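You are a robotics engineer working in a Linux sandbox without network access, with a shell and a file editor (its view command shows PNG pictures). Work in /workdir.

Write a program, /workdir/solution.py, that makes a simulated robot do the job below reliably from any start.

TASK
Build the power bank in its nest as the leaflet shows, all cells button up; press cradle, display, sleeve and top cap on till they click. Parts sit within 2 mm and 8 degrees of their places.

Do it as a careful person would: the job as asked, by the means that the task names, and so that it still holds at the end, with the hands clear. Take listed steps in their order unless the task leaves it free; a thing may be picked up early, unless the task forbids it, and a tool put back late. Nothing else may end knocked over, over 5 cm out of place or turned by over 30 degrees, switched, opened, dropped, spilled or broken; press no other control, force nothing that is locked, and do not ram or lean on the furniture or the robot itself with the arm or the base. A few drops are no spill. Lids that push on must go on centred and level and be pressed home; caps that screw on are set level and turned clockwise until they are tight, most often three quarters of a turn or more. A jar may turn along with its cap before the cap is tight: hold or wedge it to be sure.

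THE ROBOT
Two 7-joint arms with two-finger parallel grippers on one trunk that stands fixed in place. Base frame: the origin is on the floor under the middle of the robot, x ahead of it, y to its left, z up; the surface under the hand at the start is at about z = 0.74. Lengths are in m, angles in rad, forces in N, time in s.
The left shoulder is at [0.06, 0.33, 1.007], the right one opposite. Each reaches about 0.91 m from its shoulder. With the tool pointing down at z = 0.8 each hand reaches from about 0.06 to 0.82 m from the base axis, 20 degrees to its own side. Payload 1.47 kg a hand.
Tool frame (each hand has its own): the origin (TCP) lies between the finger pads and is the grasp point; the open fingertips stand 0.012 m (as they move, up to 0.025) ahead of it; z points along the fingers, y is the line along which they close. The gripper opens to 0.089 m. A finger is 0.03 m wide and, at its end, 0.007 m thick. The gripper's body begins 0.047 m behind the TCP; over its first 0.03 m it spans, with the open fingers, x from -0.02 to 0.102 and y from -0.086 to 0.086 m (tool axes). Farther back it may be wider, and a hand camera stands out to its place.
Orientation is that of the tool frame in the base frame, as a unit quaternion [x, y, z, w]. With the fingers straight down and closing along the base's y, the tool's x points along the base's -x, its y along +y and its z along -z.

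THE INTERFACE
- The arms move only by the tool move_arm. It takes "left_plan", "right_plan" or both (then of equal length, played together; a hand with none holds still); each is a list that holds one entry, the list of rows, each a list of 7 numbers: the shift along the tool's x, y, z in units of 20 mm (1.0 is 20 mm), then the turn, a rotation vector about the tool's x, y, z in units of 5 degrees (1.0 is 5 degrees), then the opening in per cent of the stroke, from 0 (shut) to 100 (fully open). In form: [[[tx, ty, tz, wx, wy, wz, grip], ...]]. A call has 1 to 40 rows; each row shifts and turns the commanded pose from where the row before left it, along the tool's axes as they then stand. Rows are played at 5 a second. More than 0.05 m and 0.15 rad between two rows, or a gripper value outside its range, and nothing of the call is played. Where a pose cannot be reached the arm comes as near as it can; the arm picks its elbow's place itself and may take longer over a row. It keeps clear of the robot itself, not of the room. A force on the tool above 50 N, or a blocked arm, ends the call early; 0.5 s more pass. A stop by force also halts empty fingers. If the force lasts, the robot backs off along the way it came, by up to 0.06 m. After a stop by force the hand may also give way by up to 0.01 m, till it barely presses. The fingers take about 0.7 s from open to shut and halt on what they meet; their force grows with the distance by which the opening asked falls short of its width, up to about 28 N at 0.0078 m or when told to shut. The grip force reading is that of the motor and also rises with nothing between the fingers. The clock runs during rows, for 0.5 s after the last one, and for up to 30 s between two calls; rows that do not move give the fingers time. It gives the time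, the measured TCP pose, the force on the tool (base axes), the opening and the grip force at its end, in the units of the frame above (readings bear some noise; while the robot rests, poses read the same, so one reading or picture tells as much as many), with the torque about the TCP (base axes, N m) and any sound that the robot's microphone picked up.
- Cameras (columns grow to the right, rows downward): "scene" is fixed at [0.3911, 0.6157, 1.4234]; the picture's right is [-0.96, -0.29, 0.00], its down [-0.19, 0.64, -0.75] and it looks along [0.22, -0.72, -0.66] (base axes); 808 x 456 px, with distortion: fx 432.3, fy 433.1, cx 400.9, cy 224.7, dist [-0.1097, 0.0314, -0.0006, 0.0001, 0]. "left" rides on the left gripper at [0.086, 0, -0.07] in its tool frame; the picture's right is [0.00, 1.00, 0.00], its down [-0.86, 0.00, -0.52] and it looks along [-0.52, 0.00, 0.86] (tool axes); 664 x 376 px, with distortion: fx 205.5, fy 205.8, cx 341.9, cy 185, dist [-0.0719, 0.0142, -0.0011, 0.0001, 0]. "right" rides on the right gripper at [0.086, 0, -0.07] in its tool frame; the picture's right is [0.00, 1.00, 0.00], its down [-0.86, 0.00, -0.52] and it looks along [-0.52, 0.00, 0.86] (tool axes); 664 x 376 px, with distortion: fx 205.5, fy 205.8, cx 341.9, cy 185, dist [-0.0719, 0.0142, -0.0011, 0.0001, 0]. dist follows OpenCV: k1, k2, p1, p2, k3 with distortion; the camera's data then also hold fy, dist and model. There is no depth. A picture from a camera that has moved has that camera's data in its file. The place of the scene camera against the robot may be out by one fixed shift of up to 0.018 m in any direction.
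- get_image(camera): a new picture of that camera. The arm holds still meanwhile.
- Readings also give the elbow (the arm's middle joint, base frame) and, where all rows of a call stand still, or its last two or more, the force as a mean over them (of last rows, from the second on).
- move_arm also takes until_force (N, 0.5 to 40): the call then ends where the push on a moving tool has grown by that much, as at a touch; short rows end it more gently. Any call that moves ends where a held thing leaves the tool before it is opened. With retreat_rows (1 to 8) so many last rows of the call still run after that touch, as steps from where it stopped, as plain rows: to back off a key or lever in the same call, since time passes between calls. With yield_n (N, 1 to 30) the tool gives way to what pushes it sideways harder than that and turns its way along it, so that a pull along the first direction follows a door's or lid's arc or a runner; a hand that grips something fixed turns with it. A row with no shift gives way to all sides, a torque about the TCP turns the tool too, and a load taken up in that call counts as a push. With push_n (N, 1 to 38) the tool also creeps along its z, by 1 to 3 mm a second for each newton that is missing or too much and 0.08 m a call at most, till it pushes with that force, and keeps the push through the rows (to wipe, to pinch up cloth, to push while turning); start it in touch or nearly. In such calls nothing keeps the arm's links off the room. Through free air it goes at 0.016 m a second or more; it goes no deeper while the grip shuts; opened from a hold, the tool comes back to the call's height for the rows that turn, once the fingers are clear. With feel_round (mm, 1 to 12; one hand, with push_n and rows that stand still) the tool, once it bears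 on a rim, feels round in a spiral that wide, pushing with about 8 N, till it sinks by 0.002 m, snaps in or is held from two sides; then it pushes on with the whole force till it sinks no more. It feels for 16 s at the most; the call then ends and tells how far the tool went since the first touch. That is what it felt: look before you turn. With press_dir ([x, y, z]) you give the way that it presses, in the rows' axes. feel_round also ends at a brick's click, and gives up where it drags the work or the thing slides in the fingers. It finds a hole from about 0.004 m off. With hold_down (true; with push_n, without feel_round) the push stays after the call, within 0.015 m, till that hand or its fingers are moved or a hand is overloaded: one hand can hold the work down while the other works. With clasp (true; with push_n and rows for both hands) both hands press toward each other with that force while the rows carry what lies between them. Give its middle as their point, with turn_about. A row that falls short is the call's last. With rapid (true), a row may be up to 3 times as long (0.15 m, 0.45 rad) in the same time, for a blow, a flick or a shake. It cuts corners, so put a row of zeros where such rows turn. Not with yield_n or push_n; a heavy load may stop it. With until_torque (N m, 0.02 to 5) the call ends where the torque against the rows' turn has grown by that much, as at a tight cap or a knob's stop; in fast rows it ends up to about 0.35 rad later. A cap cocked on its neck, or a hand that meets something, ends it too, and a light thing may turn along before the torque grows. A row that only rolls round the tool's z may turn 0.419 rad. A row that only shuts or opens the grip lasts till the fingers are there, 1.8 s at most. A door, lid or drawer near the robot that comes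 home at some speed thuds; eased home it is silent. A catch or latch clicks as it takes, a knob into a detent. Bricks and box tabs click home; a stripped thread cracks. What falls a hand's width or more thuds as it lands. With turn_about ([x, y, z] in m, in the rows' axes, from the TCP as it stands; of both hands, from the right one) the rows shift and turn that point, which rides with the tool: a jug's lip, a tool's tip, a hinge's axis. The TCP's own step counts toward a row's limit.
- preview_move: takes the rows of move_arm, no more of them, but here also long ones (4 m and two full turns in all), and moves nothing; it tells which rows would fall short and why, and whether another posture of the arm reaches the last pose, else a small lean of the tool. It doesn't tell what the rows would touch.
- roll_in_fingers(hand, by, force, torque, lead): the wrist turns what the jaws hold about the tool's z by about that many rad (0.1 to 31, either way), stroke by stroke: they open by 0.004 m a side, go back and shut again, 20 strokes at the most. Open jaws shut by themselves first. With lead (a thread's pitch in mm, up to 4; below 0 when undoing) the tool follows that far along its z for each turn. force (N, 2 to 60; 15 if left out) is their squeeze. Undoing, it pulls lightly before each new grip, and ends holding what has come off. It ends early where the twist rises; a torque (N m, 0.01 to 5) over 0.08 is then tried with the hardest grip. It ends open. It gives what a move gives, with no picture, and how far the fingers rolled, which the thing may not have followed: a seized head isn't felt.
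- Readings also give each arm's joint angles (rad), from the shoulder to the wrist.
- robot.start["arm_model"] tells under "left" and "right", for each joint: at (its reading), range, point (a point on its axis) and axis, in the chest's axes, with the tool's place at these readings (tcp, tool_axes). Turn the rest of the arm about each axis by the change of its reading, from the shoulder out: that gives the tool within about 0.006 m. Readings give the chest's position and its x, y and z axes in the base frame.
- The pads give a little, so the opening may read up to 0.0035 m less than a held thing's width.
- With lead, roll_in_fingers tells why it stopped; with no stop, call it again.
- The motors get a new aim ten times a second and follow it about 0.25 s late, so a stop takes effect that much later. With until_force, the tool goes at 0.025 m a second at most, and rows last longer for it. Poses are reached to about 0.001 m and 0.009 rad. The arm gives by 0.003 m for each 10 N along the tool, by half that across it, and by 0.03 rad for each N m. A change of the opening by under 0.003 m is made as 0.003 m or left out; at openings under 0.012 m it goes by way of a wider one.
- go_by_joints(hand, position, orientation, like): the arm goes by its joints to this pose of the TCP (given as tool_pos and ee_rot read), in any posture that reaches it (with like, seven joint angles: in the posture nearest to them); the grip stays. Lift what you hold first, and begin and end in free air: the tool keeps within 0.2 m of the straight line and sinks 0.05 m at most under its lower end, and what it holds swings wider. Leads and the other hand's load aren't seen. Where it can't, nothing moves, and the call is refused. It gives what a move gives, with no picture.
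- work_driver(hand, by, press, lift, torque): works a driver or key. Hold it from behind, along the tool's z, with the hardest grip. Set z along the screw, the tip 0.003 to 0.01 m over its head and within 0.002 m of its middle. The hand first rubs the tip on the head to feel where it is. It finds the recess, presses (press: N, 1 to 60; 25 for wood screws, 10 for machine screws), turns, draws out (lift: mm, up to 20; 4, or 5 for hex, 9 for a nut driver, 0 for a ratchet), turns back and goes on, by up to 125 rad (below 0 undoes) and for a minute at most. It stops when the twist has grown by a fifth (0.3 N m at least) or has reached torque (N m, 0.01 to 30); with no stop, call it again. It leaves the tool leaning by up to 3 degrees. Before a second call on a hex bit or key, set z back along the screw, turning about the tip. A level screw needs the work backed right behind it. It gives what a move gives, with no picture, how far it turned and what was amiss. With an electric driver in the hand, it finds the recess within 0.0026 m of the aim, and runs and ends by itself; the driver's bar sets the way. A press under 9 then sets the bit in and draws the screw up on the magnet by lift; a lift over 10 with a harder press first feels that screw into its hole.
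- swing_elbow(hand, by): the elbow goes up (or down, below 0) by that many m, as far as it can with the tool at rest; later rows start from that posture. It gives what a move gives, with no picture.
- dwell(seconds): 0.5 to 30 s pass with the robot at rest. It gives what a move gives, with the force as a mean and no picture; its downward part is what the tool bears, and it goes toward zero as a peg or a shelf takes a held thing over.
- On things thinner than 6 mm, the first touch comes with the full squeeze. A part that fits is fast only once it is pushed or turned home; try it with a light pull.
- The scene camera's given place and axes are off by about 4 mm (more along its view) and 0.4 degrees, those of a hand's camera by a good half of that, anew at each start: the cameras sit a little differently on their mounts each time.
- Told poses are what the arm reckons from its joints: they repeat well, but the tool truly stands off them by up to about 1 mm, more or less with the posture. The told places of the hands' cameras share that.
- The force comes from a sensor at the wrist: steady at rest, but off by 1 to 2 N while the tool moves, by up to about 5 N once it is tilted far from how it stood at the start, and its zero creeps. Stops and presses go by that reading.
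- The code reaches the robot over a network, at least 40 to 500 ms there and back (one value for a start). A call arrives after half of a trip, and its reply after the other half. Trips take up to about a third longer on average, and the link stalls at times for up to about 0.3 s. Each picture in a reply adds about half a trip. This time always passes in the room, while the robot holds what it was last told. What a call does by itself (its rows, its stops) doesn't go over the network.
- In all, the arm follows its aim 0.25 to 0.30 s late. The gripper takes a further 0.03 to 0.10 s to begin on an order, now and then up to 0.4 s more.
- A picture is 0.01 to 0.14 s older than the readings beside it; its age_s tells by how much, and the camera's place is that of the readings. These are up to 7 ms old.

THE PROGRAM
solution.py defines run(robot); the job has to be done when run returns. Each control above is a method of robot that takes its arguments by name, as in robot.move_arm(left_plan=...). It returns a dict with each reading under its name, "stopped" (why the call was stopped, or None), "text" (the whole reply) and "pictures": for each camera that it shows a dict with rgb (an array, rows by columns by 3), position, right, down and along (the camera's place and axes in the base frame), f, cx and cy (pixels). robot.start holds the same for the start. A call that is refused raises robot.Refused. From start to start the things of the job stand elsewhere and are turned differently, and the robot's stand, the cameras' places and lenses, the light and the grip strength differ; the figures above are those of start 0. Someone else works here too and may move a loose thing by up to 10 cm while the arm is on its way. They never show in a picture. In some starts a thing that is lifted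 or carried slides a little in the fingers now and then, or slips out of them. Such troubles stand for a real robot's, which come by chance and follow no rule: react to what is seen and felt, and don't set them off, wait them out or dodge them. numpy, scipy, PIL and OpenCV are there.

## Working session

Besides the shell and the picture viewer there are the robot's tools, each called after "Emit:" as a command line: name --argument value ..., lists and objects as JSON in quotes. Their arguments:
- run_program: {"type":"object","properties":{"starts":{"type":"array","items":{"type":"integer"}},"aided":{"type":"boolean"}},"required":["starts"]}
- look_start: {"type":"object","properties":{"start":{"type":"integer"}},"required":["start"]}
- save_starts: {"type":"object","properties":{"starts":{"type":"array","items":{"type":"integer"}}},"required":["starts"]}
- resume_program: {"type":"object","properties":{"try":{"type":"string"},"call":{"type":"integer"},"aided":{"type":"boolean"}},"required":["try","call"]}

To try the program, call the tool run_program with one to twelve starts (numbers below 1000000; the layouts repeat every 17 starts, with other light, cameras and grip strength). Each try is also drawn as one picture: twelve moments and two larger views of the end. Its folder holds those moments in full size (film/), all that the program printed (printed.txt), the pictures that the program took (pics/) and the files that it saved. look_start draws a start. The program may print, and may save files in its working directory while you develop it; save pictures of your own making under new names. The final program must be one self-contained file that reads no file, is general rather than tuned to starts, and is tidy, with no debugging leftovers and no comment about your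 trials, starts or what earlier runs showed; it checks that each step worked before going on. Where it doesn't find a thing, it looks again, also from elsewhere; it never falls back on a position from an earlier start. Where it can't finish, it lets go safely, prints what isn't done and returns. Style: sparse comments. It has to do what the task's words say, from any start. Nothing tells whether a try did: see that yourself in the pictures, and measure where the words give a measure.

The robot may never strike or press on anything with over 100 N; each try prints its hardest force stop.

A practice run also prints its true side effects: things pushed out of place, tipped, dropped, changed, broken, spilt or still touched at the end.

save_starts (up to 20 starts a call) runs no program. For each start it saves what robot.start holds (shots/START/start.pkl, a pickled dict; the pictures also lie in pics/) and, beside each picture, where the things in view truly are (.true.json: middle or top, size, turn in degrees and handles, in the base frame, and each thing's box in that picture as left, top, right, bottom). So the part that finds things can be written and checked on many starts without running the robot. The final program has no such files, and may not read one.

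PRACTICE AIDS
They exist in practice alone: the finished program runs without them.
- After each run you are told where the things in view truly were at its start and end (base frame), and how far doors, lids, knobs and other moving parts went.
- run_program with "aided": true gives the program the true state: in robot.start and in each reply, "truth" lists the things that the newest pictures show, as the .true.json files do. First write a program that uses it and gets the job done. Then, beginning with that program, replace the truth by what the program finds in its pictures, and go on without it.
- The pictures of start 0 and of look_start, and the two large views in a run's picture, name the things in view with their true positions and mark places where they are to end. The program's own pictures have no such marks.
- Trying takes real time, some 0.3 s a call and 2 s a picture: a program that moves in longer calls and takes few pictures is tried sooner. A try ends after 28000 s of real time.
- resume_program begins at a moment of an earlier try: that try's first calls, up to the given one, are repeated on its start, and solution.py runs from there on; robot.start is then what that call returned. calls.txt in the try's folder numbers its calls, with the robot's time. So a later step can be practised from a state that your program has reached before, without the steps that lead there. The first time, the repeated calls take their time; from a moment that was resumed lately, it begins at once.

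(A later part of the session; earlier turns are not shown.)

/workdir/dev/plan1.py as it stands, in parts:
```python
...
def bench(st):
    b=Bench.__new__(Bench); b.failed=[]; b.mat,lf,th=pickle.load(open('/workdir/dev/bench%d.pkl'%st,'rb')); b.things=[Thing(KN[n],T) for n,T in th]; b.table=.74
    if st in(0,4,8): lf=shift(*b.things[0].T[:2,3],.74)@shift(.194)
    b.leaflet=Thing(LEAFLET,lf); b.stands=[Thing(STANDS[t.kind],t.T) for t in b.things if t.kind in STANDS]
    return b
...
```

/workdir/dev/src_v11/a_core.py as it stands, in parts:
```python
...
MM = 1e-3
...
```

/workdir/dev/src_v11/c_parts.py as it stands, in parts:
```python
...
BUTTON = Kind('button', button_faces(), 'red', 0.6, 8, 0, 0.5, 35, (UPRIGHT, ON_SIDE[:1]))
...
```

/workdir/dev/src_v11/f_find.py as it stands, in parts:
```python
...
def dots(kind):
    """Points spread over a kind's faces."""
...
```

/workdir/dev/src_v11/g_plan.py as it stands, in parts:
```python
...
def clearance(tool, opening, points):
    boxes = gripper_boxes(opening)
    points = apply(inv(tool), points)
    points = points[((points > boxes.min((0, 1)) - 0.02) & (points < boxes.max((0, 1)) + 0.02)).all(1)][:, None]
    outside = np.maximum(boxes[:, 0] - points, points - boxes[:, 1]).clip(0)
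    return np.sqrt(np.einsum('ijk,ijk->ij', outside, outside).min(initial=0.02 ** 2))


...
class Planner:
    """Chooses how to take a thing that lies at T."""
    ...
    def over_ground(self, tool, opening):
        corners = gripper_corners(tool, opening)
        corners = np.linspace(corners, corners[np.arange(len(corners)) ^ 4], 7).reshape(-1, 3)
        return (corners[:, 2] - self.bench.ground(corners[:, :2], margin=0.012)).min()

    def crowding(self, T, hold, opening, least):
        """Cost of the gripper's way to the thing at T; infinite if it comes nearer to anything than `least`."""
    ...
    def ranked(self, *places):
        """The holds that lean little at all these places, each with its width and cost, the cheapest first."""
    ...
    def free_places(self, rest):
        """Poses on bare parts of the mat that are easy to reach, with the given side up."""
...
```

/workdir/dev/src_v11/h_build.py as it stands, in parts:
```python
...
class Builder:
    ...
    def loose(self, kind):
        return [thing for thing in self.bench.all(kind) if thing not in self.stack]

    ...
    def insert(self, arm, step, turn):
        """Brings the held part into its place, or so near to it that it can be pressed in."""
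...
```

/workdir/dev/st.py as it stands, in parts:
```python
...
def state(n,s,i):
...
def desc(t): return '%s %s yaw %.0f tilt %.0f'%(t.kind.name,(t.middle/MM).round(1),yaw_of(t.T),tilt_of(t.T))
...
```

```bash
cd /workdir; cat src/h_build.py | sed -n 1,360p
```

```text
# ---------------------------------------------------------------- the job

# In mm: the place in the frame of the support, the heights above it at which the part meets a rim, the height under
# which it is surely in, and the height from which it may be let slide home.
Step = collections.namedtuple('Step', 'kind support place rims seated drop')
STEPS = [Step(PLATE, BASE, (0, 0, 9.8), (3.5,), 3.05, 2.8),
         Step(CRADLE, BASE, (0, 0, 9.8), (4,), 2.4, 0),
         *[Step(CELL, BASE, (x, y, 12.6), (65, 25), 19, 15) for x, y in SITES],
         Step(SPACER, BASE, (0, 0, 68.8), (9,), 2, 0),
         *[Step(BAR, SPACER, (0, y, 8.8), (11, 2), 1, 0) for y in (PITCH / 2, -PITCH / 2)],
         Step(BOARD, SPACER, (0, 0, 16.7), (3,), 1.4, 0),
         Step(DISPLAY, BOARD, (6, 0, 1.7), (2.5,), 2.2, 0),
         Step(BUTTON, BOARD, (28.9, 0, 1.7), (2.5,), 1.1, 0),
         Step(SLEEVE, SPACER, (0, 0, -59), (79, 28), 4, 0),
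         Step(CAP, SPACER, (0, 0, 19), (4,), 3, 0)]
CLICKING = (CRADLE, DISPLAY, SLEEVE, CAP)
# Places (x, y to the hand's own side) and pitches from which each hand looks over the table, in two rounds.
OUTLOOKS = (((0.42, 0.3, -10), (0.66, 0.3, -15), (0.66, 0.1, -15), (0.42, 0.1, -10)),
            ((0.34, 0.22, 0), (0.52, 0.38, -10), (0.68, 0.2, -25), (0.54, 0.18, -10), (0.54, 0.02, -10)))


class Builder:
    def __init__(self, robot):
        self.arms = [Arm(robot, 'left'), Arm(robot, 'right')]
        self.bench, self.nest, self.handled, self.stack, self.parked = None, None, None, [], set()

    @property
    def clicked(self):
        return any(arm.clicks for arm in self.arms)

    def loose(self, kind):
        return [thing for thing in self.bench.all(kind) if thing not in self.stack]

    def seat(self, step):
        support, = (thing for thing in self.stack if thing.kind is step.support)
        return support.T @ pose(np.multiply(step.place, MM))

    # ---- moving about

    def clear_of_all(self, arm, tool):
        points = gripper_corners(tool, 0.0)
        if arm.load:
            points = np.r_[points, apply(tool @ arm.held, arm.load.kind.shape.corners)]
        ceiling = self.bench.ceiling(arm.load) if self.stack else 0.83
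        return raised(tool, max(0, ceiling - points[:, 2].min()))

    def travel(self, arm, tool, jaws=None):
        """Goes over everything to this pose, or to as far above it as is safe."""
        self.park(self.arms[arm is self.arms[0]])
        self.parked.discard(arm)
        self.fly(arm, tool, jaws)

    def park(self, arm):
        if arm not in self.parked:
            self.fly(arm, downward((0.27, 0.42 * arm.side, 1.02), 100 * arm.side), None)
            self.parked.add(arm)

    def fly(self, arm, tool, jaws):
        start, end = self.clear_of_all(arm, arm.aim), self.clear_of_all(arm, tool)
        near = norm(rotvec(inv(start) @ end)) < 0.3 and norm(end[:3, 3] - start[:3, 3]) < 0.12
        if near and arm.sure and abs(arm.joints[2]) < 0.15:
            return arm.go(start, start, end, jaws=jaws)
        joints, first, sag = arm.chain.solve(end, 0.015), arm.chain.solve(start, 0.015), 0
        if joints is None:
            raise Trouble('a pose is out of reach')
        if first is not None:
            way = [arm.chain.forward(first + share * (joints - first))[0] for share in np.linspace(0, 1, 9)]
            sag = max(0, max(self.clear_of_all(arm, T)[2, 3] - T[2, 3] for T in way) - 0.005)
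        if start[2, 3] + sag > arm.aim[2, 3] + 0.003:
            arm.go(raised(start, sag))
        arm.by_joints(raised(end, sag), joints)
        arm.go(end, jaws=jaws)

    def hover(self, arm, tool, point, distance, jaws=None):
        """Goes to a pose turned like the tool from which the camera looks steeply down on the point."""
        for slant, height in ((0.35, 1), (0.7, 1), (1.0, 1), (1.0, 0.8), (0.0, 1), (0.0, 0.8)):
            ray = unit(slant * (tool @ CAMERA)[:3, 2] + (1 - slant) * tool[:3, 2])
            view = pose(point - height * distance * ray - (tool @ CAMERA)[:3, 3]) @ tool
            view[:3, 3] += ray / min(ray[2], -0.6) * (self.clear_of_all(arm, view)[2, 3] - view[2, 3])
            view = self.clear_of_all(arm, view)
            leaflet = apply(self.bench.leaflet.T, dots(LEAFLET))
            if arm.chain.solve(view) is not None and clearance(view, STROKE, leaflet) > 0.015 and self.bench.has_room_for(view):
                return self.travel(arm, view, jaws)
        self.travel(arm, tool, jaws)

    # ---- looking

    def survey(self, outlooks):
        pictures = {}
        for arm in sorted(self.arms, key=lambda arm: arm in self.parked):
            for x, y, pitch in outlooks:
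                self.travel(arm, downward((x, y * arm.side, 0.92), 180, pitch), None if arm.jaws == STROKE else STROKE)
                pictures[arm.look()] = arm
        return pictures

    def calibrate(self, arm, pictures, nest_views=()):
        """Finds how the camera sits on its mount, from the open fingers and from opposite views of the nest."""
        fingers = []
        for picture in pictures:
            whole, picture.hand = picture.hand, apply(picture.tool, Shape(linkage_faces(picture.opening)).quads)
            match = fit(Shape(finger_faces(picture.opening)), picture.tool, [picture], (4, 4, 4, 0.3, 0.3, 0.3))
            fingers.append(offsets(CAMERA @ inv(picture.frame) @ match.T))
            picture.hand = whole
        fingers = twist(np.median(fingers, 0) * UNITS)
        seen = [CAMERA @ inv(picture.frame) @ self.observe(self.nest, [picture], (3, 3, 3, 1, 1, 1)).T
                for picture in nest_views]

        def misfit(x):
            error = twist(x * UNITS)
            nests = [picture.tool @ error @ T for picture, T in zip(nest_views, seen)]
            return np.concatenate([x / (3, 3, 3, 0.2, 0.2, 0.2),
                                   offsets(error @ fingers) / (0.12, 0.04, 0.15, 0.12, 0.3, 0.1),
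                                   *(offsets(inv(a) @ b) / (0.15, 0.15, 1, 0.4, 0.4, 1)
                                     for a, b in zip(nests, nests[1:]))])

        arm.mount = twist(least_squares(misfit, np.zeros(6)).x * UNITS) @ CAMERA
        log('calibrate', arm.hand, offsets(arm.mount @ inv(CAMERA)), quiet=True)
        for picture in (*pictures, *nest_views):
            picture.frame = picture.tool @ arm.mount

    def get_ready(self):
        """Calibrates the cameras and finds the nest and all the parts."""
        for arm in self.arms:
            arm.raise_elbow()
        pictures = self.survey(OUTLOOKS[0])
        own = {arm: [picture for picture in pictures if pictures[picture] is arm] for arm in self.arms}
        for arm in self.arms:
            self.calibrate(arm, own[arm])
        pictures = list(pictures)
        self.bench = Bench(pictures)
        for kind in KINDS:
            self.bench.search(kind, pictures)
        self.find_missing(pictures[:], {})
        if NEST in self.bench.missing():
            raise Trouble('the nest is not to be seen')
        self.nest, = self.bench.all(NEST)
        self.nest.T = self.nest.T @ spin('z', 180 * (self.nest.T[1, 0] > 0))
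        for i, arm in enumerate(sorted(self.arms, key=lambda arm: arm in self.parked)):
            views = []
            for yaw in (90, 270):
                self.travel(arm, arm.chain.within_reach(downward(self.nest.T[:3, 3] + 0.11 * UP, yaw) @ shift(-0.05)))
                views.append(arm.look())
            self.calibrate(arm, own[arm], views)
            seen = levelled(self.observe(self.nest, views, (3, 3, 3, 0, 0, 1)).T)
            log('nest', arm.hand, seen[:3, 3] / MM, round(yaw_of(seen), 2))
            self.nest.T = self.nest.T if i else seen
            arm.rebase(self.nest.T[:3, 3] - seen[:3, 3])
        self.bench.table = self.nest.T[2, 3] - MAT
        for thing in self.bench.things:
            thing.T = self.bench.settled(thing.kind, thing.T)
        self.bench.stands = [Thing(STANDS[kind], thing.T) for kind in STANDS for thing in self.bench.all(kind)]
        self.stack = [Thing(BASE, self.nest.T)]
        self.bench.things += self.stack
        self.bench.at_first = [Thing(thing.kind, thing.T) for thing in self.bench.things]

    def hunt(self, kind, pictures, hunches):
        """Looks from two sides at the likeliest place for a missing thing; tells whether it is there."""
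        guess, bench = self.bench.likeliest(kind, pictures, hunches), self.bench
        if not guess:
            return False
        arm = self.arms[int(guess.middle[1] < 0)]
        point = np.clip(guess.top + 0.06 * UP, (0.3, -0.4, 0), (bench.leaflet.T[0, 3] - 0.04, 0.4, 1))
        for yaw in (90, 270):
            self.travel(arm, arm.chain.within_reach(self.clear_of_all(arm, downward(point, yaw))), STROKE)
            pictures.append(arm.look())
        match = bench.examine(kind, [guess.T], bench.views(pictures), tumbled=True)
        level = bench.grounded(kind, match.T)
        askew = offsets(inv(level) @ match.T) / np.repeat([1, 8 if kind.small else 1], 3)
        thing = Thing(kind, level if norm(askew) < 1.8 + 0.4 * kind.small else match.T)
        thing.take_after(hunches)
        found = match.score > kind.good - 0.08 and not bench.is_taken(thing)
        log('HUNT', kind.name, found, round(float(match.score), 2), guess.middle / MM, round(tilt_of(guess.T)), thing.middle / MM, round(tilt_of(thing.T), 1))
        (bench.things if found else bench.decoys).append(thing if found else guess)
        return found

    def find_missing(self, pictures, hunches):
        for tries in range(3):
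            if tries == 1 and self.bench.missing():
                pictures += self.survey(OUTLOOKS[1])
            for kind in self.bench.missing():
                while kind in self.bench.missing() and self.hunt(kind, pictures, hunches.get(kind, [])):
                    pass

    def review(self, step):
        """Empties the hands and finds the loose things anew."""
        self.put_aside()
        pictures, bench, hunches = list(self.survey(OUTLOOKS[0])), self.bench, collections.defaultdict(list)
        bench.follow(self.nest, pictures)
        loose = [thing for thing in bench.things if thing not in (self.nest, *self.stack)]
        bench.things = [self.nest, *self.stack]
        views = bench.views(pictures)
        for thing in loose:
            if not thing.lost and thing is not self.handled:
                bench.confirm(thing, views)
        for thing in [thing for thing in loose if thing not in bench.things]:
            hunches[thing.kind] += [thing.T, bench.grounded(thing.kind, thing.T)]
        if step.kind in bench.missing():
            seated = Thing(step.kind, self.seat(step))
            seated.take_after(hunches[step.kind])
            bench.confirm(seated, views)
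            hunches[step.kind].append(raised(seated.T, step.rims[-1] * MM))
        self.find_missing(pictures, hunches)

    def observe(self, thing, pictures, leeway, starts=(), pivot=None):
        near = [other for other in self.bench.things if other is not thing and norm(other.middle - thing.middle) < 0.16]
        starts = starts or [thing.T]
        matches = [fit(thing.kind.shape, T, pictures, leeway, cover=quads_of(near), pivot=pivot) for T in starts]
        for match, T in zip(matches, starts):
            match.T = match.T @ spin('z', 0 if thing.kind.period else -yaw_of(inv(T) @ match.T))
            match.score -= 0.02 * (T is not starts[0]) + 0.1 * any(2 * match.contrast < m.contrast for m in matches)
        return best_of(matches)

    def recognise(self, thing, pictures, flat):
        """Fits a loose thing, which may lie otherwise than was thought."""
        kind = thing.kind
        starts = [kind.turned(thing.T, turn) for turn in LOOK_ALIKES.get(kind, ())]
        starts = [thing.T] + [self.bench.grounded(kind, T) if flat else T for T in starts]
        if kind.small:
            nudges = np.diag([2.5, 2.5, 3, 15, 15, 0] * UNITS)[:2 if flat else 5]
            starts += [pose(thing.middle) @ twist(nudge) @ pose(-thing.middle) @ thing.T for nudge in (*nudges, *-nudges)]
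        leeway = (4, 4, 0.2, 0, 0, 30 if kind is BUTTON else 5) if flat else (4, 4, 2.5, 6, 6, 6)
        match = self.observe(thing, pictures, leeway, starts)
        if match.score < 0.8 * kind.good:
            starts = [shift(x, y) @ T for x, y in circle(0, 0, 0.007, 5) for T in starts]
            match = best_of([match, self.observe(thing, pictures, (4, 4, 1, 4, 4, 10), starts)])
        turn = rotvec(inv(thing.T) @ match.T)
        if kind.small and not flat and 0.15 < norm(turn) < 0.3:  # so small a thing's lean is not seen well
            match.T = kind.turned(match.T, twist(np.r_[0, 0, 0, -turn / 2]))
        return match

    def sight(self, thing, grasp):
        """Looks closely at a loose thing; gives the pictures if it lies as the grasp was planned for."""
        arm, kind, before = grasp.arm, thing.kind, thing.T
        self.hover(arm, thing.T @ grasp.hold, thing.top, 0.12, grasp.opening)
        pictures, flat = [arm.look()], self.bench.lies_flat(kind, thing.T)
        if not flat or tilt_of(arm.aim) < 150:
            self.travel(arm, thing.T @ grasp.hold)
            pictures.append(arm.look())
        match = self.recognise(thing, pictures, flat)
        log('sight', kind.name, round(float(match.score), 2), offsets(inv(before) @ match.T), apply(match.T, kind.shape.middle) / MM, tilt_of(match.T).round(1), len(pictures))
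        doubted = sum(norm(decoy.middle - thing.middle) < 0.008 for decoy in self.bench.decoys)
        if match.score < (0.7 - 0.15 * doubted) * kind.good:
            self.bench.decoys.append(thing)
            raise Trouble(f'the {kind.name} is not where it was seen')
        thing.T, thing.score = self.bench.settled(kind, match.T) if flat else levelled(match.T), match.score
        return pictures if still_suits(grasp, before, thing.T) else None

    def check_ends(self, thing, match):
        if match.reversed:
            thing.turn_over()
            for arm in self.arms:
                if arm.load is thing:
                    arm.take(thing, inv(arm.T) @ thing.T)
            raise Trouble(f'the {thing.kind.name} is the other way round')

    def check_load(self, arm, picture):
        """Corrects the pose of what the hand holds, which may have slid down or swung in the fingers."""
        thing, tool = arm.load, picture.tool
        plumb = spin('y', np.degrees(np.arctan2(-tool[2, 0], -tool[2, 2])))
        thing.T, pads = tool @ arm.held, tool @ shift(z=tip_ahead(arm.opening) - 4 * MM) @ plumb
        matches = []
        for sink, swing in itertools.product((0, 0.5, 4.5, 9), (0.6, 8)):
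            start = pads @ shift(z=sink * MM) @ inv(pads) @ thing.T
            match = self.observe(thing, [picture], (0.5, 0.25, 5 if sink else 0.15, 1, swing, 0.3), [start], pads)
            risen = (inv(pads) @ match.T @ inv(tool @ arm.taken) @ pads)[2, 3] < -0.5 * MM
            out = apply(inv(tool) @ match.T, thing.kind.shape.corners)[:, 2].min() > tip_ahead(arm.opening) - MM
            match.score -= 0.025 * (swing > 1) + (1 if risen or out else 0.022 + 0.007 * sink) * (sink > 0)
            matches.append(match)
        log('in hand', thing.kind.name, np.array([m.score for m in matches]), (['', 'SWUNG'] + 3 * ['SLID', 'SLIDSWUNG'])[matches.index(best_of(matches))], offsets(inv(pads) @ best_of(matches).T @ inv(thing.T) @ pads))
        thing.T = best_of(matches).T
        arm.held = inv(tool) @ thing.T

    def track(self, step, pictures):
        """Corrects where the step's support stands, with all that is on it."""
        upper = self.stack[[thing.kind for thing in self.stack].index(step.support):]
        T = upper[0].T
        others = [thing for thing in self.bench.things if thing not in upper and norm(thing.middle - T[:3, 3]) < 0.25]
        match = fit(merged(upper, T), T, pictures, (2, 2, 0.2, 0, 0, 1), cover=quads_of(others), rounds=6)
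        log('track', step.support.name, round(float(match.score), 2), offsets(inv(T) @ match.T)[[0, 1, 2, 5]], offsets(inv(self.nest.T) @ match.T)[[0, 1, 5]])
        if match.score < 0.15 or norm((match.T - self.nest.T)[:2, 3]) > 4 * MM:
            raise Trouble(f'the {step.support.name} is not to be seen in the nest')
        correction = shift(*match.T[:2, 3], T[2, 3]) @ spin('z', yaw_of(match.T)) @ inv(T)
        for thing in upper:
            thing.T = correction @ thing.T

    def inspect(self, arm, step, thing):
        """Looks at a part that was let go, if need be from above too; tells whether it is in its place. The button
        always gets both looks, since from one side it may seem to stand when it has toppled."""
        kind = thing.kind
        pictures, top, left = [arm.look()] * (kind is BUTTON), shift(z=kind.size[2]), thing.T
        for heights in ((0,), (0, 4, 10, 16, 22))[len(pictures):]:
            thing.T = self.seat(step)
            if pictures:
                self.hover(arm, arm.aim, thing.top, 0.1 if kind.small else 0.13)
            pictures.append(arm.look())
            if kind is not CAP:
                self.track(step, pictures)
            seat = self.seat(step)
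            starts = [raised(seat, h * MM) for h in heights] + [left] * (len(pictures) > 1)
            match = self.observe(thing, pictures, (1, 1, 1.5, 3, 3, 3), starts)
            if kind is BUTTON:
                starts = [kind.turned(seat, spin('z', yaw) @ spin('y', 70)) for yaw in range(0, 360, 45)]
                toppled = self.observe(thing, pictures, (1.5, 1.5, 2, 15, 15, 20), starts)
                log('toppled', round(float(match.score), 2), round(float(toppled.score), 2), round(tilt_of(toppled.T)))
                match = toppled if toppled.score > match.score and 30 < tilt_of(toppled.T) < 150 else match
            thing.T, error = match.T, offsets(inv(seat @ top) @ match.T @ top)
            thing.score = self.bench.novelty(thing, pictures) * (not match.reversed)
            log('inspect', kind.name, round(float(match.score), 2), error, round(thing.score, 2))
            low = -1.8 < error[2] < (2.3 if kind is BOARD else min(step.seated, 1.8))
            if low and max(norm(error[:2]), norm(error[3:]) / 3) < 1.8 and thing.score > kind.good / 4:
                return True
        self.check_ends(thing, match)
        if thing.score < kind.good / 4:
            raise Trouble(f'the {kind.name} is not to be seen in its place')
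        return False

    # ---- handling

    def grip(self, thing, grasp):
        """Shuts the jaws if they have got round the thing; tells whether they hold it."""
        arm, tool = grasp.arm, thing.T @ grasp.hold
        if norm(offsets(inv(tool) @ arm.T)[[0, 2]]) > 2:
            log('NOT REACHED', offsets(inv(tool) @ arm.T)[:3], arm.force)
            return False
        arm.move(jaws=grasp.width - 0.009)
        log('gripped', round(arm.opening / MM, 1), offsets(inv(tool) @ arm.T)[:3], arm.force)
        if abs(arm.opening - grasp.width) > 1.3 * MM + 0.01 * grasp.width:
            return False
        miss = offsets(inv(tool) @ arm.T) * (1, 0, 1, 0, 1, 0)
        arm.take(thing, inv(grasp.hold @ twist(miss * UNITS)))
        return True

    def pick(self, thing, grasp, pictures):
        """Takes hold of a thing and lifts it a little; tells whether it came free."""
        arm, kind = grasp.arm, thing.kind
        away = backed_off(thing.T @ grasp.hold, grasp.opening, kind, thing.T)
        above = self.clear_of_all(arm, away)
        arm.go(above, above, away)
        last = arm.look()
        match = self.observe(thing, [last], (2, 2, 0.2, 0.5, 0.5, 3))
        log('last look', round(float(match.score), 2), offsets(inv(thing.T) @ match.T))
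        unsure = match.reversed or kind.small and not self.bench.lies_flat(kind, thing.T)
        if unsure or norm(apply(match.T, kind.shape.middle) - thing.middle) > 1.2 * MM:
            both = self.recognise(thing, [*pictures, last], flat=False)
            log('BOTH', round(float(both.score), 2), offsets(inv(thing.T) @ both.T))
            again = self.observe(thing, [last], (0.5,) * 6, [both.T])
            log('AGAIN', round(float(again.score), 2), offsets(inv(both.T) @ again.T))
            if both.score > 0.4 * (thing.score + max(match.score, 0.7 * thing.score)) and again.score > 0.45 * thing.score:
                before, thing.T, match = thing.T, levelled(both.T), both
                if not still_suits(grasp, before, thing.T):
                    return False
                arm.go(away := backed_off(thing.T @ grasp.hold, grasp.opening, kind, thing.T))
        if match.score < 0.45 * thing.score or norm(apply(match.T, kind.shape.middle) - thing.middle) > 3 * MM:
            raise Trouble(f'the {kind.name} has moved')
        tool = thing.T @ grasp.hold
        if arm.move(tool, stride=0.004, until_force=5):
            arm.trim(tool[2, 3])
        if not self.grip(thing, grasp):
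```

```bash
cd /workdir; cat src/h_build.py | sed -n 360,690p
```

```text
        if not self.grip(thing, grasp):
            self.bench.failed.append(tool)
            arm.go(away, jaws=grasp.opening)
            raise Trouble(f'the {kind.name} was missed')
        if arm.force[2] > 2.5 or arm.move(raised(arm.aim, 0.008), stride=0.004, until_force=5):
            return True
        if thing.stuck and arm.ease_out():
            return True
        log('STUCK', arm.force)
        thing.stuck += 1
        arm.move(tool)
        self.release(arm, grasp.opening - grasp.width)
        return False

    def release(self, arm, gap):
        thing, arm.load = arm.load, None
        thing.T = arm.T @ arm.held
        away = backed_off(arm.aim, arm.opening + gap, thing.kind, thing.T)
        arm.go(away, self.clear_of_all(arm, away), jaws=arm.opening + gap, stride=0.02)

    def set_down(self, arm, goal):
        thing = arm.load
        self.travel(arm, goal @ inv(arm.held))
        self.check_load(arm, arm.look())
        tool = goal @ inv(arm.held)
        spare = gripper_corners(tool, arm.opening)[:, 2].min() - self.bench.table - MAT - 0.5 * MM
        low = raised(tool, -(min(spare, 0.004) if thing.kind.small else 0.004))
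        arm.go(self.clear_of_all(arm, tool), raised(low, 0.019))
        arm.move(low, stride=1.2 * MM, until_force=2)
        log('set down', offsets(inv(tool) @ arm.T)[:3], arm.force)
        self.release(arm, 0.011)
        thing.T = goal

    def hand_over(self, first, second):
        """Passes a thing from one hand to the other."""
        giver, taker, thing = first.arm, second.arm, first.arm.load
        self.travel(giver, first.goal @ inv(giver.held))
        self.check_load(giver, giver.look())
        self.parked.discard(taker)
        self.fly(taker, thing.T @ second.hold @ STANDOFF, second.opening)
        pictures, pads = [], giver.T @ shift(z=tip_ahead(giver.opening) - 4 * MM)
        for back in (0.05, 0):
            pictures.append(taker.look())
            pictures[-1].hand = np.concatenate([pictures[-1].hand, hand_quads(giver.T, giver.opening)])
            match = self.observe(thing, pictures, (2, 1.5, 2, 1.5, 4, 1.5), pivot=pads)
            log('offered', round(float(match.score), 2), offsets(inv(thing.T @ second.hold) @ match.T @ second.hold), taker.force)
            if match.score > 0.5 * thing.kind.good:
                thing.T = match.T
            tool = thing.T @ second.hold
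            if back:
                self.check_ends(thing, match)
                taker.go(tool @ shift(z=-back))
        taken = taker.move(tool, stride=0.004, until_force=5) and self.grip(thing, second)
        log('taken', taken, taker.stopped, taker.force)
        empty = giver if taken else taker
        empty.load = None
        empty.go(empty.aim @ shift(z=-0.09), jaws=(first if taken else second).opening, stride=0.015)
        if not taken:
            raise Trouble(f'the {thing.kind.name} was missed')
        match = self.observe(thing, [taker.look()], (0.7, 0.25, 0.7, 1, 2, 0.5), [taker.T @ taker.held], taker.T)
        log('received', round(float(match.score), 2), offsets(inv(taker.T) @ match.T @ inv(taker.held)))
        taker.take(thing, inv(taker.T) @ match.T)

    def nudge(self, thing, stroke):
        """Drags the plate along or round by its outer pads, and looks how far it has followed."""
        start, planner = self.bench.grounded(PLATE, thing.T), Planner(self.bench, self.arms, thing)
        places = [start @ twist(share * stroke * UNITS) for share in np.linspace(1, 0, 7)]
        holds = [downward((0, 0, 1.55 * MM + tip_ahead(0.07)), yaw) for yaw in (90, 270)]
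        arm, hold = min(itertools.product(self.arms, holds), key=lambda choice: (choice[0] in self.parked)
                        + sum(planner.strain(choice[0], T, choice[1]) for T in places[::6]))
        tool = start @ hold
        log('NUDGE', arm.hand, start[:2, 3] / MM, round(yaw_of(start)), stroke)
        self.travel(arm, tool, 0.07)
        arm.go(raised(tool, thing.top[2] - start[2, 3] + 0.003))
        arm.move(raised(tool, -0.003), stride=2 * MM, until_force=2)
        log('  on it', offsets(inv(tool) @ arm.T), arm.force)
        arm.move(places[0] @ inv(start) @ arm.aim, stride=0.003, push_n=2)
        log('  slid', offsets(inv(places[0] @ hold) @ arm.T), arm.force, arm.stopped)
        arm.go(raised(arm.T, 0.02))
        self.hover(arm, tool, places[2][:3, 3], 0.12)
        match = self.observe(thing, [arm.look()], (4, 4, 0.5, 2, 2, 8), places)
        log('  then', round(float(match.score), 2), offsets(inv(start) @ match.T))
        if match.score < PLATE.good:
            raise Trouble(f'the {PLATE.name} is not where it was slid to')
        thing.T = self.bench.settled(PLATE, match.T)

    def slide(self, thing):
        """The plate is too thin to be taken off the mat, so it is slid till one end stands out over the mat's edge."""
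        if tilt_of(thing.T) > 25 or thing.middle[2] < self.bench.table + MAT:
            raise Trouble(f'the {PLATE.name} cannot be taken hold of')
        for goal in Planner(self.bench, self.arms, thing).slide_way():
            log('SLIDE TO', goal[:2, 3] / MM, round(yaw_of(goal)))
            for _ in range(10):
                turn = wrap(yaw_of(goal) - yaw_of(thing.T), 180)
                way = (goal - thing.T)[:2, 3] @ goal[:2, 0] * np.sign(goal[:, 0] @ thing.T[:, 0]) / MM
                if abs(turn) > 6:
                    self.nudge(thing, np.r_[0, 0, 0, 0, 0, np.clip(2.2 * turn, -40, 40)])
                elif abs(way) > 3:
                    self.nudge(thing, np.r_[np.clip(way + np.sign(way), -50, 50), 0, 0, 0, 0, 0])
                else:
                    break

    def put_aside(self):
        for arm in [arm for arm in self.arms if arm.load]:
            planner, hold = Planner(self.bench, [arm], arm.load, arm.T @ arm.held), inv(arm.held)
            hanging = (arm.T if tilt_of(arm.T) > 125 else spin('y', 180)) @ arm.held
            places = planner.free_stands() + planner.free_places(levelled(pose(R=hanging[:3, :3]), 60))
            costs = [min(planner.strain(arm, T, hold), 100) + 20 * (i >= len(planner.free_stands()))
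                     + min(planner.crowding(raised(T, 4 * MM), hold, arm.width + 0.006, MM), 50)
                     for i, T in enumerate(places)]
            self.set_down(arm, places[np.argmin(costs)])

    def lower(self, arm, step, home):
        """Lowers the part to its place, feeling for the way at a rim; tells how many mm it stayed above it."""
        def height(T):
            return (T[2, 3] - home[2, 3]) / MM

        points, end = Planner(self.bench, self.arms, arm.load).points, -4
        if step.kind is CELL:
            end = next((h for h in range(2, step.drop)
                        if clearance(raised(home, h * MM), arm.opening + 0.004, points) > 1.5 * MM), step.drop)
        for _ in step.rims:
            heights = [height(arm.aim)]
            while heights[-1] > end:
                near = any(-4 < heights[-1] - rim < 5 for rim in (*step.rims, 0))
                heights.append(max(end, heights[-1] - (1.3 if near else 4.5)))
            arm.move(*(raised(home, h * MM) for h in heights), until_force=3)
            log('lower', (arm.T[:3, 3] - home[:3, 3]) / MM, arm.force)
            before = height(arm.T)
            if before < step.seated or self.clicked and step.kind in CLICKING:
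                break
            arm.feel()
            log('FEEL', (arm.T[:3, 3] - home[:3, 3]) / MM, arm.force, arm.stopped[28:70])
            if height(arm.T) < step.seated + 0.3 or height(arm.T) > before - 1.5:
                break
            home = raised(arm.aim, -height(arm.aim) * MM)
        return height(arm.T)

    def insert(self, arm, step, turn):
        """Brings the held part into its place, or so near to it that it can be pressed in."""
        def home():
            return self.seat(step) @ turn @ inv(arm.held)

        kind, start = step.kind, (step.rims[0] + 4) * MM
        for tries, (x, y) in enumerate([(0, 0)] + circle(0, 0, 0.8 * MM, 3)):
            top = np.r_[self.seat(step)[:2, 3], max(thing.top[2] for thing in self.stack)]
            self.hover(arm, home(), top, 0.14)
            picture = arm.look()
            self.check_load(arm, picture)
            self.track(step, [picture])
            above = self.clear_of_all(arm, raised(home(), start))
            arm.go(above, above, raised(home(), start))
            if kind is not CAP:
                self.check_load(arm, arm.look())
            aim = shift(x, y) @ home()
            height = self.lower(arm, step, aim)
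            astray = norm((arm.T - aim)[:2, 3]) > 3 * MM and kind not in (CELL, BAR, SLEEVE)
            if height < (4 if kind is BAR else step.seated + (2 if tries == 3 else 0.3)) and not astray:
                if kind in CLICKING and kind is not CAP and height < step.seated + 0.3 and not self.clicked:
                    arm.push(19 if kind is SLEEVE else 36, aim[2, 3] - 3 * MM)
                return
            arm.go(raised(arm.aim, 3 * MM), raised(aim, (height + 3) * MM), raised(aim, start), stride=0.004)
        raise Trouble(f'the {kind.name} does not go in')

    def across(self, arm, point):
        """The pose at this point that has the fingers down and closing across the power bank."""
        return downward(point, yaw_of(self.stack[-1].T) + 90 + 90 * arm.side)

    def press(self, arm, step, thing):
        """Presses a part home with the fingertips, rubbing it in if it lies on a rim; tells whether it got there."""
        kind = step.kind
        height = {PLATE: 0.0031, SPACER: 0.0104}.get(kind, kind.size[2])
        tool = self.across(arm, np.r_[thing.top[:2], self.seat(step)[2, 3] + height + tip_ahead(0)])
        self.travel(arm, tool, 0.0)
        arm.move(raised(tool, -0.004), stride=2 * MM, until_force=3)
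        log('TOUCH', (arm.T[:3, 3] - tool[:3, 3]) / MM, arm.force)

        def gap():
            return (arm.T[2, 3] - tool[2, 3]) / MM

        if (step.seated + 0.3 if kind in CLICKING else 1.3) < gap() < step.rims[-1] + 2:
            arm.feel()
            log('RUB', (arm.T[:3, 3] - tool[:3, 3]) / MM, arm.force, arm.stopped[28:70])
        if kind in CLICKING:
            if -1.5 < gap() < step.seated + 1 and not self.clicked:
                arm.push(38, tool[2, 3] - 3 * MM)
            return self.clicked
        if kind in (CELL, SPACER) and 1.3 < gap() < step.seated + 3:
            arm.push(20, tool[2, 3])
        return abs(gap()) < 1.3

    def press_sleeve(self, arm, step, sleeve):
        """Presses with the roots of the fingers. The sleeve latches only one way up and looks the same both ways,
        so without a click it is drawn off again as a thing that stands on its head."""
        sleeve.T = self.seat(step)
        tool = self.across(arm, sleeve.top - 0.038 * UP)
        self.travel(arm, tool, 0.058)
        arm.go(tool, stride=0.005, until_force=5)
        arm.move(jaws=0.038)
        gripped = abs(arm.opening - SLEEVE.size[1]) < 3.5 * MM
        if gripped:
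            arm.push(38, tool[2, 3] - 6 * MM)
        arm.go(tool, raised(tool, 0.041), jaws=0.054, stride=0.012)
        if gripped and not self.clicked:
            arm.move(jaws=0.038)
            log('REGRIP', round(arm.opening / MM, 1), arm.force)
            sleeve.turn_over()
            arm.take(sleeve, inv(arm.T) @ sleeve.T)
        arm.go(raised(tool, 0.126), stride=0.004 if arm.load else 0.02)
        return self.clicked

    # ---- the steps

    def route(self, step, thing):
        """The grasps that bring a part to its place or else to a better place, and whether it is the former."""
        goals = [self.seat(step) @ spin('z', yaw) for yaw in range(0, 360, step.kind.period or 45)]
        planner, drop = Planner(self.bench, self.arms, thing), step.drop * MM
        if any(arm.load for arm in self.arms):
            return planner.relay(goals, drop), True
        direct = planner.best(goals, drop) if tilt_of(thing.T) < 50 else []
        if cost_of(direct) < 10:
            return direct, True
        places = planner.free_stands() or planner.free_places(np.eye(4))
        detour = planner.lay(places)
        then = detour and Planner(self.bench, self.arms, thing, detour[0].goal).best(goals, drop)
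        if direct and cost_of(direct) < cost_of(then) + 6:
            return direct, True
        if then and (direct or cost_of(detour) < 22):
            return detour, False
        long = step.kind in (CELL, SLEEVE)
        relay = planner.relay(goals, drop) if long else planner.relay(places[:24:2] if places[4:] else places)
        if cost_of(relay) < cost_of(detour) + cost_of(then):
            return relay, long
        return detour or planner.shuffle(), False

    def plan(self, step):
        """The handiest part for this step, with its route."""
        def awkward(thing):
            distance = norm((thing.middle - self.nest.middle)[:2])
            return thing.stuck, distance < 0.04 and tilt_of(thing.T) < 5, tilt_of(thing.T) > 20 and distance > 0.07, distance

        for thing in sorted(self.loose(step.kind), key=awkward):
            grasps, direct = self.route(step, thing)
            if grasps or step.kind is PLATE:
                return thing, grasps, direct
        raise Trouble(f'the {step.kind.name} ' + ('cannot be taken hold of' if self.loose(step.kind) else 'is not to be seen'))

    def finish(self, arm, step, thing):
        """Checks a part that was let go at its place and presses it if need be; tells whether it is home."""
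        kind = step.kind
        seen = (kind not in CLICKING or kind is CAP and not self.clicked) and self.inspect(arm, step, thing)
        done, seat = self.clicked if kind in CLICKING else seen, self.seat(step)
        error = offsets(inv(seat) @ thing.T) * (1, 1, 0, 0, 0, 1) * (done and kind in (PLATE, SPACER, BAR, BOARD))
        centred = norm(thing.middle[:2] - seat[:2, 3]) < (2.2 if kind is CAP else 3.5) * MM
        if not done and centred and kind not in (BOARD, BUTTON):
            done = (self.press_sleeve if kind is SLEEVE else self.press)(arm, step, thing)
        if done:
            thing.T = seat @ twist(error * UNITS)
            self.stack.append(thing)
        return done

    def advance(self, step):
        """One go at a step; tells whether the part is in its place by now."""
        for thing in self.loose(step.kind):
            error = inv(self.seat(step)) @ thing.T
            askew = max(tilt_of(error), abs(wrap(yaw_of(error), step.kind.period or 1)))
            if norm(error[:2, 3]) < 3.5 * MM and askew < 6 and error[2, 3] < (step.seated + 2) * MM:
                arm = min(self.arms, key=lambda arm: arm in self.parked)
                self.hover(arm, self.across(arm, thing.top), thing.top, 0.13)
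                if self.finish(arm, step, thing):
                    return True
        thing, grasps, direct = self.plan(step)
        self.handled = thing
        if not grasps:
            self.slide(thing)
            return False
        first, arm, goal = grasps[0], grasps[-1].arm, grasps[-1].goal
        turn = inv(self.seat(step)) @ goal
        for grasp, T in zip(grasps, (thing.T, goal)): log('grasp', grasp.arm.hand, 'direct' if direct else 'STAGE', round(grasp.cost, 1), grasp.hold[:3, 3] / MM, round(180 - tilt_of(T @ grasp.hold)), round(grasp.width / MM))
        if not first.arm.load:
            pictures = self.sight(thing, first)
            if not pictures or not self.pick(thing, first, pictures):
                return False
        if len(grasps) > 1:
            self.hand_over(*grasps)
        if not direct:
            self.set_down(arm, goal)
            return False
        self.insert(arm, step, turn)
        self.release(arm, 0.004)
        done = self.finish(arm, step, thing)
        if not done and step.kind is not SLEEVE:
            raise Trouble(f'the {step.kind.name} is not home')
        return done

    def build(self):
        """Works through the steps, looking over the table again after each mishap."""
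        mishaps, goes, in_doubt = 0, 0, False
        while len(self.stack) <= len(STEPS) and mishaps < 8 and goes < 24:
            goes += 1
            try:
                if not self.stack:
                    self.get_ready()
                step = STEPS[len(self.stack) - 1]
                if in_doubt:
                    self.review(step)
                in_doubt = False
                log.save(self)
                if self.advance(step):
                    mishaps = goes = self.arms[0].clicks = self.arms[1].clicks = 0
            except Trouble as trouble:
                print(f'{trouble}; looking again')
                log('TROUBLE', trouble)
                mishaps, in_doubt = mishaps + 1, True


def run(robot):
    builder = Builder(robot)
    for action in (builder.build, builder.put_aside, *(functools.partial(builder.park, arm) for arm in builder.arms)):
        try:
            action()
        except Exception as error:
            log.trace()
            print(f'stopped: {error!r}')
    left = [step.kind.name for step in STEPS[max(len(builder.stack) - 1, 0):]]
    print('not done: ' + ', '.join(left) if left else 'the power bank is built')
```

```bash
cd /workdir; cat > /tmp/h2.py <<'E'
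import sys; sys.path.insert(0,'/workdir/dev')
from st import *
for c in (828,855):
    B=state(53,123,c); t,=B.loose(BUTTON); print(desc(t), B.bench.table, B.bench.mat)
    P=Planner(B.bench,B.arms,t); places=P.free_places(np.eye(4))
    R=P.ranked(t.T,places[0]); print(len(R))
    rows=[]
    for h,w,cst in R:
        rows.append((cst,P.over_ground(t.T@h,w)/MM,P.over_ground(t.T@h,w+.005)/MM,P.over_ground(t.T@h,w+.011)/MM,clearance(h,w+.005,dots(BUTTON))/MM,P.crowding(t.T,h,w+.005,1.5*MM),P.crowding(t.T,h,w+.011,1.5*MM),*(h[:3,3]/MM),*h[:3,2]))
    rows=np.array(rows); np.set_printoptions(suppress=True,linewidth=200,precision=2)
    print(rows[np.argsort(-rows[:,2])[:30:2]])
    print(np.isfinite(rows[:,5:7]).sum(0))
E
python3 /tmp/h2.py
```

```text
button [683.3 -94.5 750.6] yaw 19 tilt 90 0.7402906025931622 [[ 0.492 -0.422]
 [ 0.788  0.254]]
1074
[[ 13.77   0.96   0.86   0.84   2.87    inf    inf -24.46   0.    10.41   0.71   0.    -0.71]
 [ 13.77   0.95   0.84   0.82   2.87    inf    inf -24.44   0.    13.23   0.71   0.    -0.71]
 [ 13.76   0.93   0.83   0.81   2.87    inf    inf -24.43   0.    16.04   0.71   0.    -0.71]
 [ 21.27   0.94   0.81   0.78   2.87    inf    inf -25.37   0.     6.17   0.87   0.    -0.5 ]
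 [ 19.46   0.94   0.81   0.78   2.87    inf    inf -25.37   0.     6.17   0.87   0.    -0.5 ]
 [ 19.39   0.72   0.59   0.56   2.87    inf    inf -25.15   0.    10.66   0.87   0.    -0.5 ]
 [ 21.2    0.72   0.59   0.56   2.87    inf    inf -25.15   0.    10.66   0.87   0.    -0.5 ]
 [ 13.7    0.63   0.52   0.5    2.87    inf    inf -24.12   0.    17.15   0.71   0.    -0.71]
 [ 11.97   0.61   0.5    0.48   2.87    inf    inf -24.1    0.    12.89   0.71   0.    -0.71]
 [ 11.97   0.59   0.49   0.47   2.87    inf    inf -24.09   0.    15.7    0.71   0.    -0.71]
 [ 18.52   0.24   0.17   0.15   2.87    inf    inf -21.45   0.    23.15   0.5    0.    -0.87]
 [ 18.56   0.24   0.11   0.08   2.87    inf    inf -24.67   0.    10.39   0.87   0.    -0.5 ]
 [ 16.76  -0.36  -0.43  -0.45   2.87    inf    inf -20.85   0.    22.11   0.5    0.    -0.87]
 [ 11.15  -0.4   -0.51  -0.53   2.87    inf    inf -23.09   0.    13.29   0.71   0.    -0.71]
 [ 11.77  -0.42  -0.53  -0.55   2.87    inf    inf -23.07   0.    17.52   0.71   0.    -0.71]]
[0 0]
button [ 523.6 -110.4  750.6] yaw -27 tilt 90 0.7402906025931622 [[ 0.49 -0.42]
 [ 0.79  0.25]]
1074
[[ 13.77   0.96   0.86   0.84   2.87    inf    inf -24.46   0.    10.41   0.71   0.    -0.71]
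 [ 13.77   0.95   0.84   0.82   2.87    inf    inf -24.44   0.    13.23   0.71   0.    -0.71]
 [ 13.76   0.93   0.83   0.81   2.87    inf    inf -24.43   0.    16.04   0.71   0.    -0.71]
 [ 21.27   0.94   0.81   0.78   2.87    inf    inf -25.37   0.     6.17   0.87   0.    -0.5 ]
 [ 21.27   0.94   0.81   0.78   2.87    inf    inf -25.37   0.     6.17   0.87   0.    -0.5 ]
 [ 19.39   0.72   0.59   0.56   2.87    inf    inf -25.15   0.    10.66   0.87   0.    -0.5 ]
 [ 21.2    0.72   0.59   0.56   2.87    inf    inf -25.15   0.    10.66   0.87   0.    -0.5 ]
 [ 13.7    0.63   0.52   0.5    2.87    inf    inf -24.12   0.    17.15   0.71   0.    -0.71]
 [ 11.97   0.61   0.5    0.48   2.87    inf    inf -24.1    0.    12.89   0.71   0.    -0.71]
 [ 11.97   0.59   0.49   0.47   2.87    inf    inf -24.09   0.    15.7    0.71   0.    -0.71]
 [ 18.52   0.24   0.17   0.15   2.87    inf    inf -21.45   0.    23.15   0.5    0.    -0.87]
 [ 18.56   0.24   0.11   0.08   2.87    inf    inf -24.67   0.    10.39   0.87   0.    -0.5 ]
 [ 16.76  -0.36  -0.43  -0.45   2.87    inf    inf -20.85   0.    22.11   0.5    0.    -0.87]
 [ 11.15  -0.4   -0.51  -0.53   2.87    inf    inf -23.09   0.    13.29   0.71   0.    -0.71]
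 [ 11.77  -0.42  -0.53  -0.55   2.87    inf    inf -23.07   0.    17.52   0.71   0.    -0.71]]
[0 0]
```

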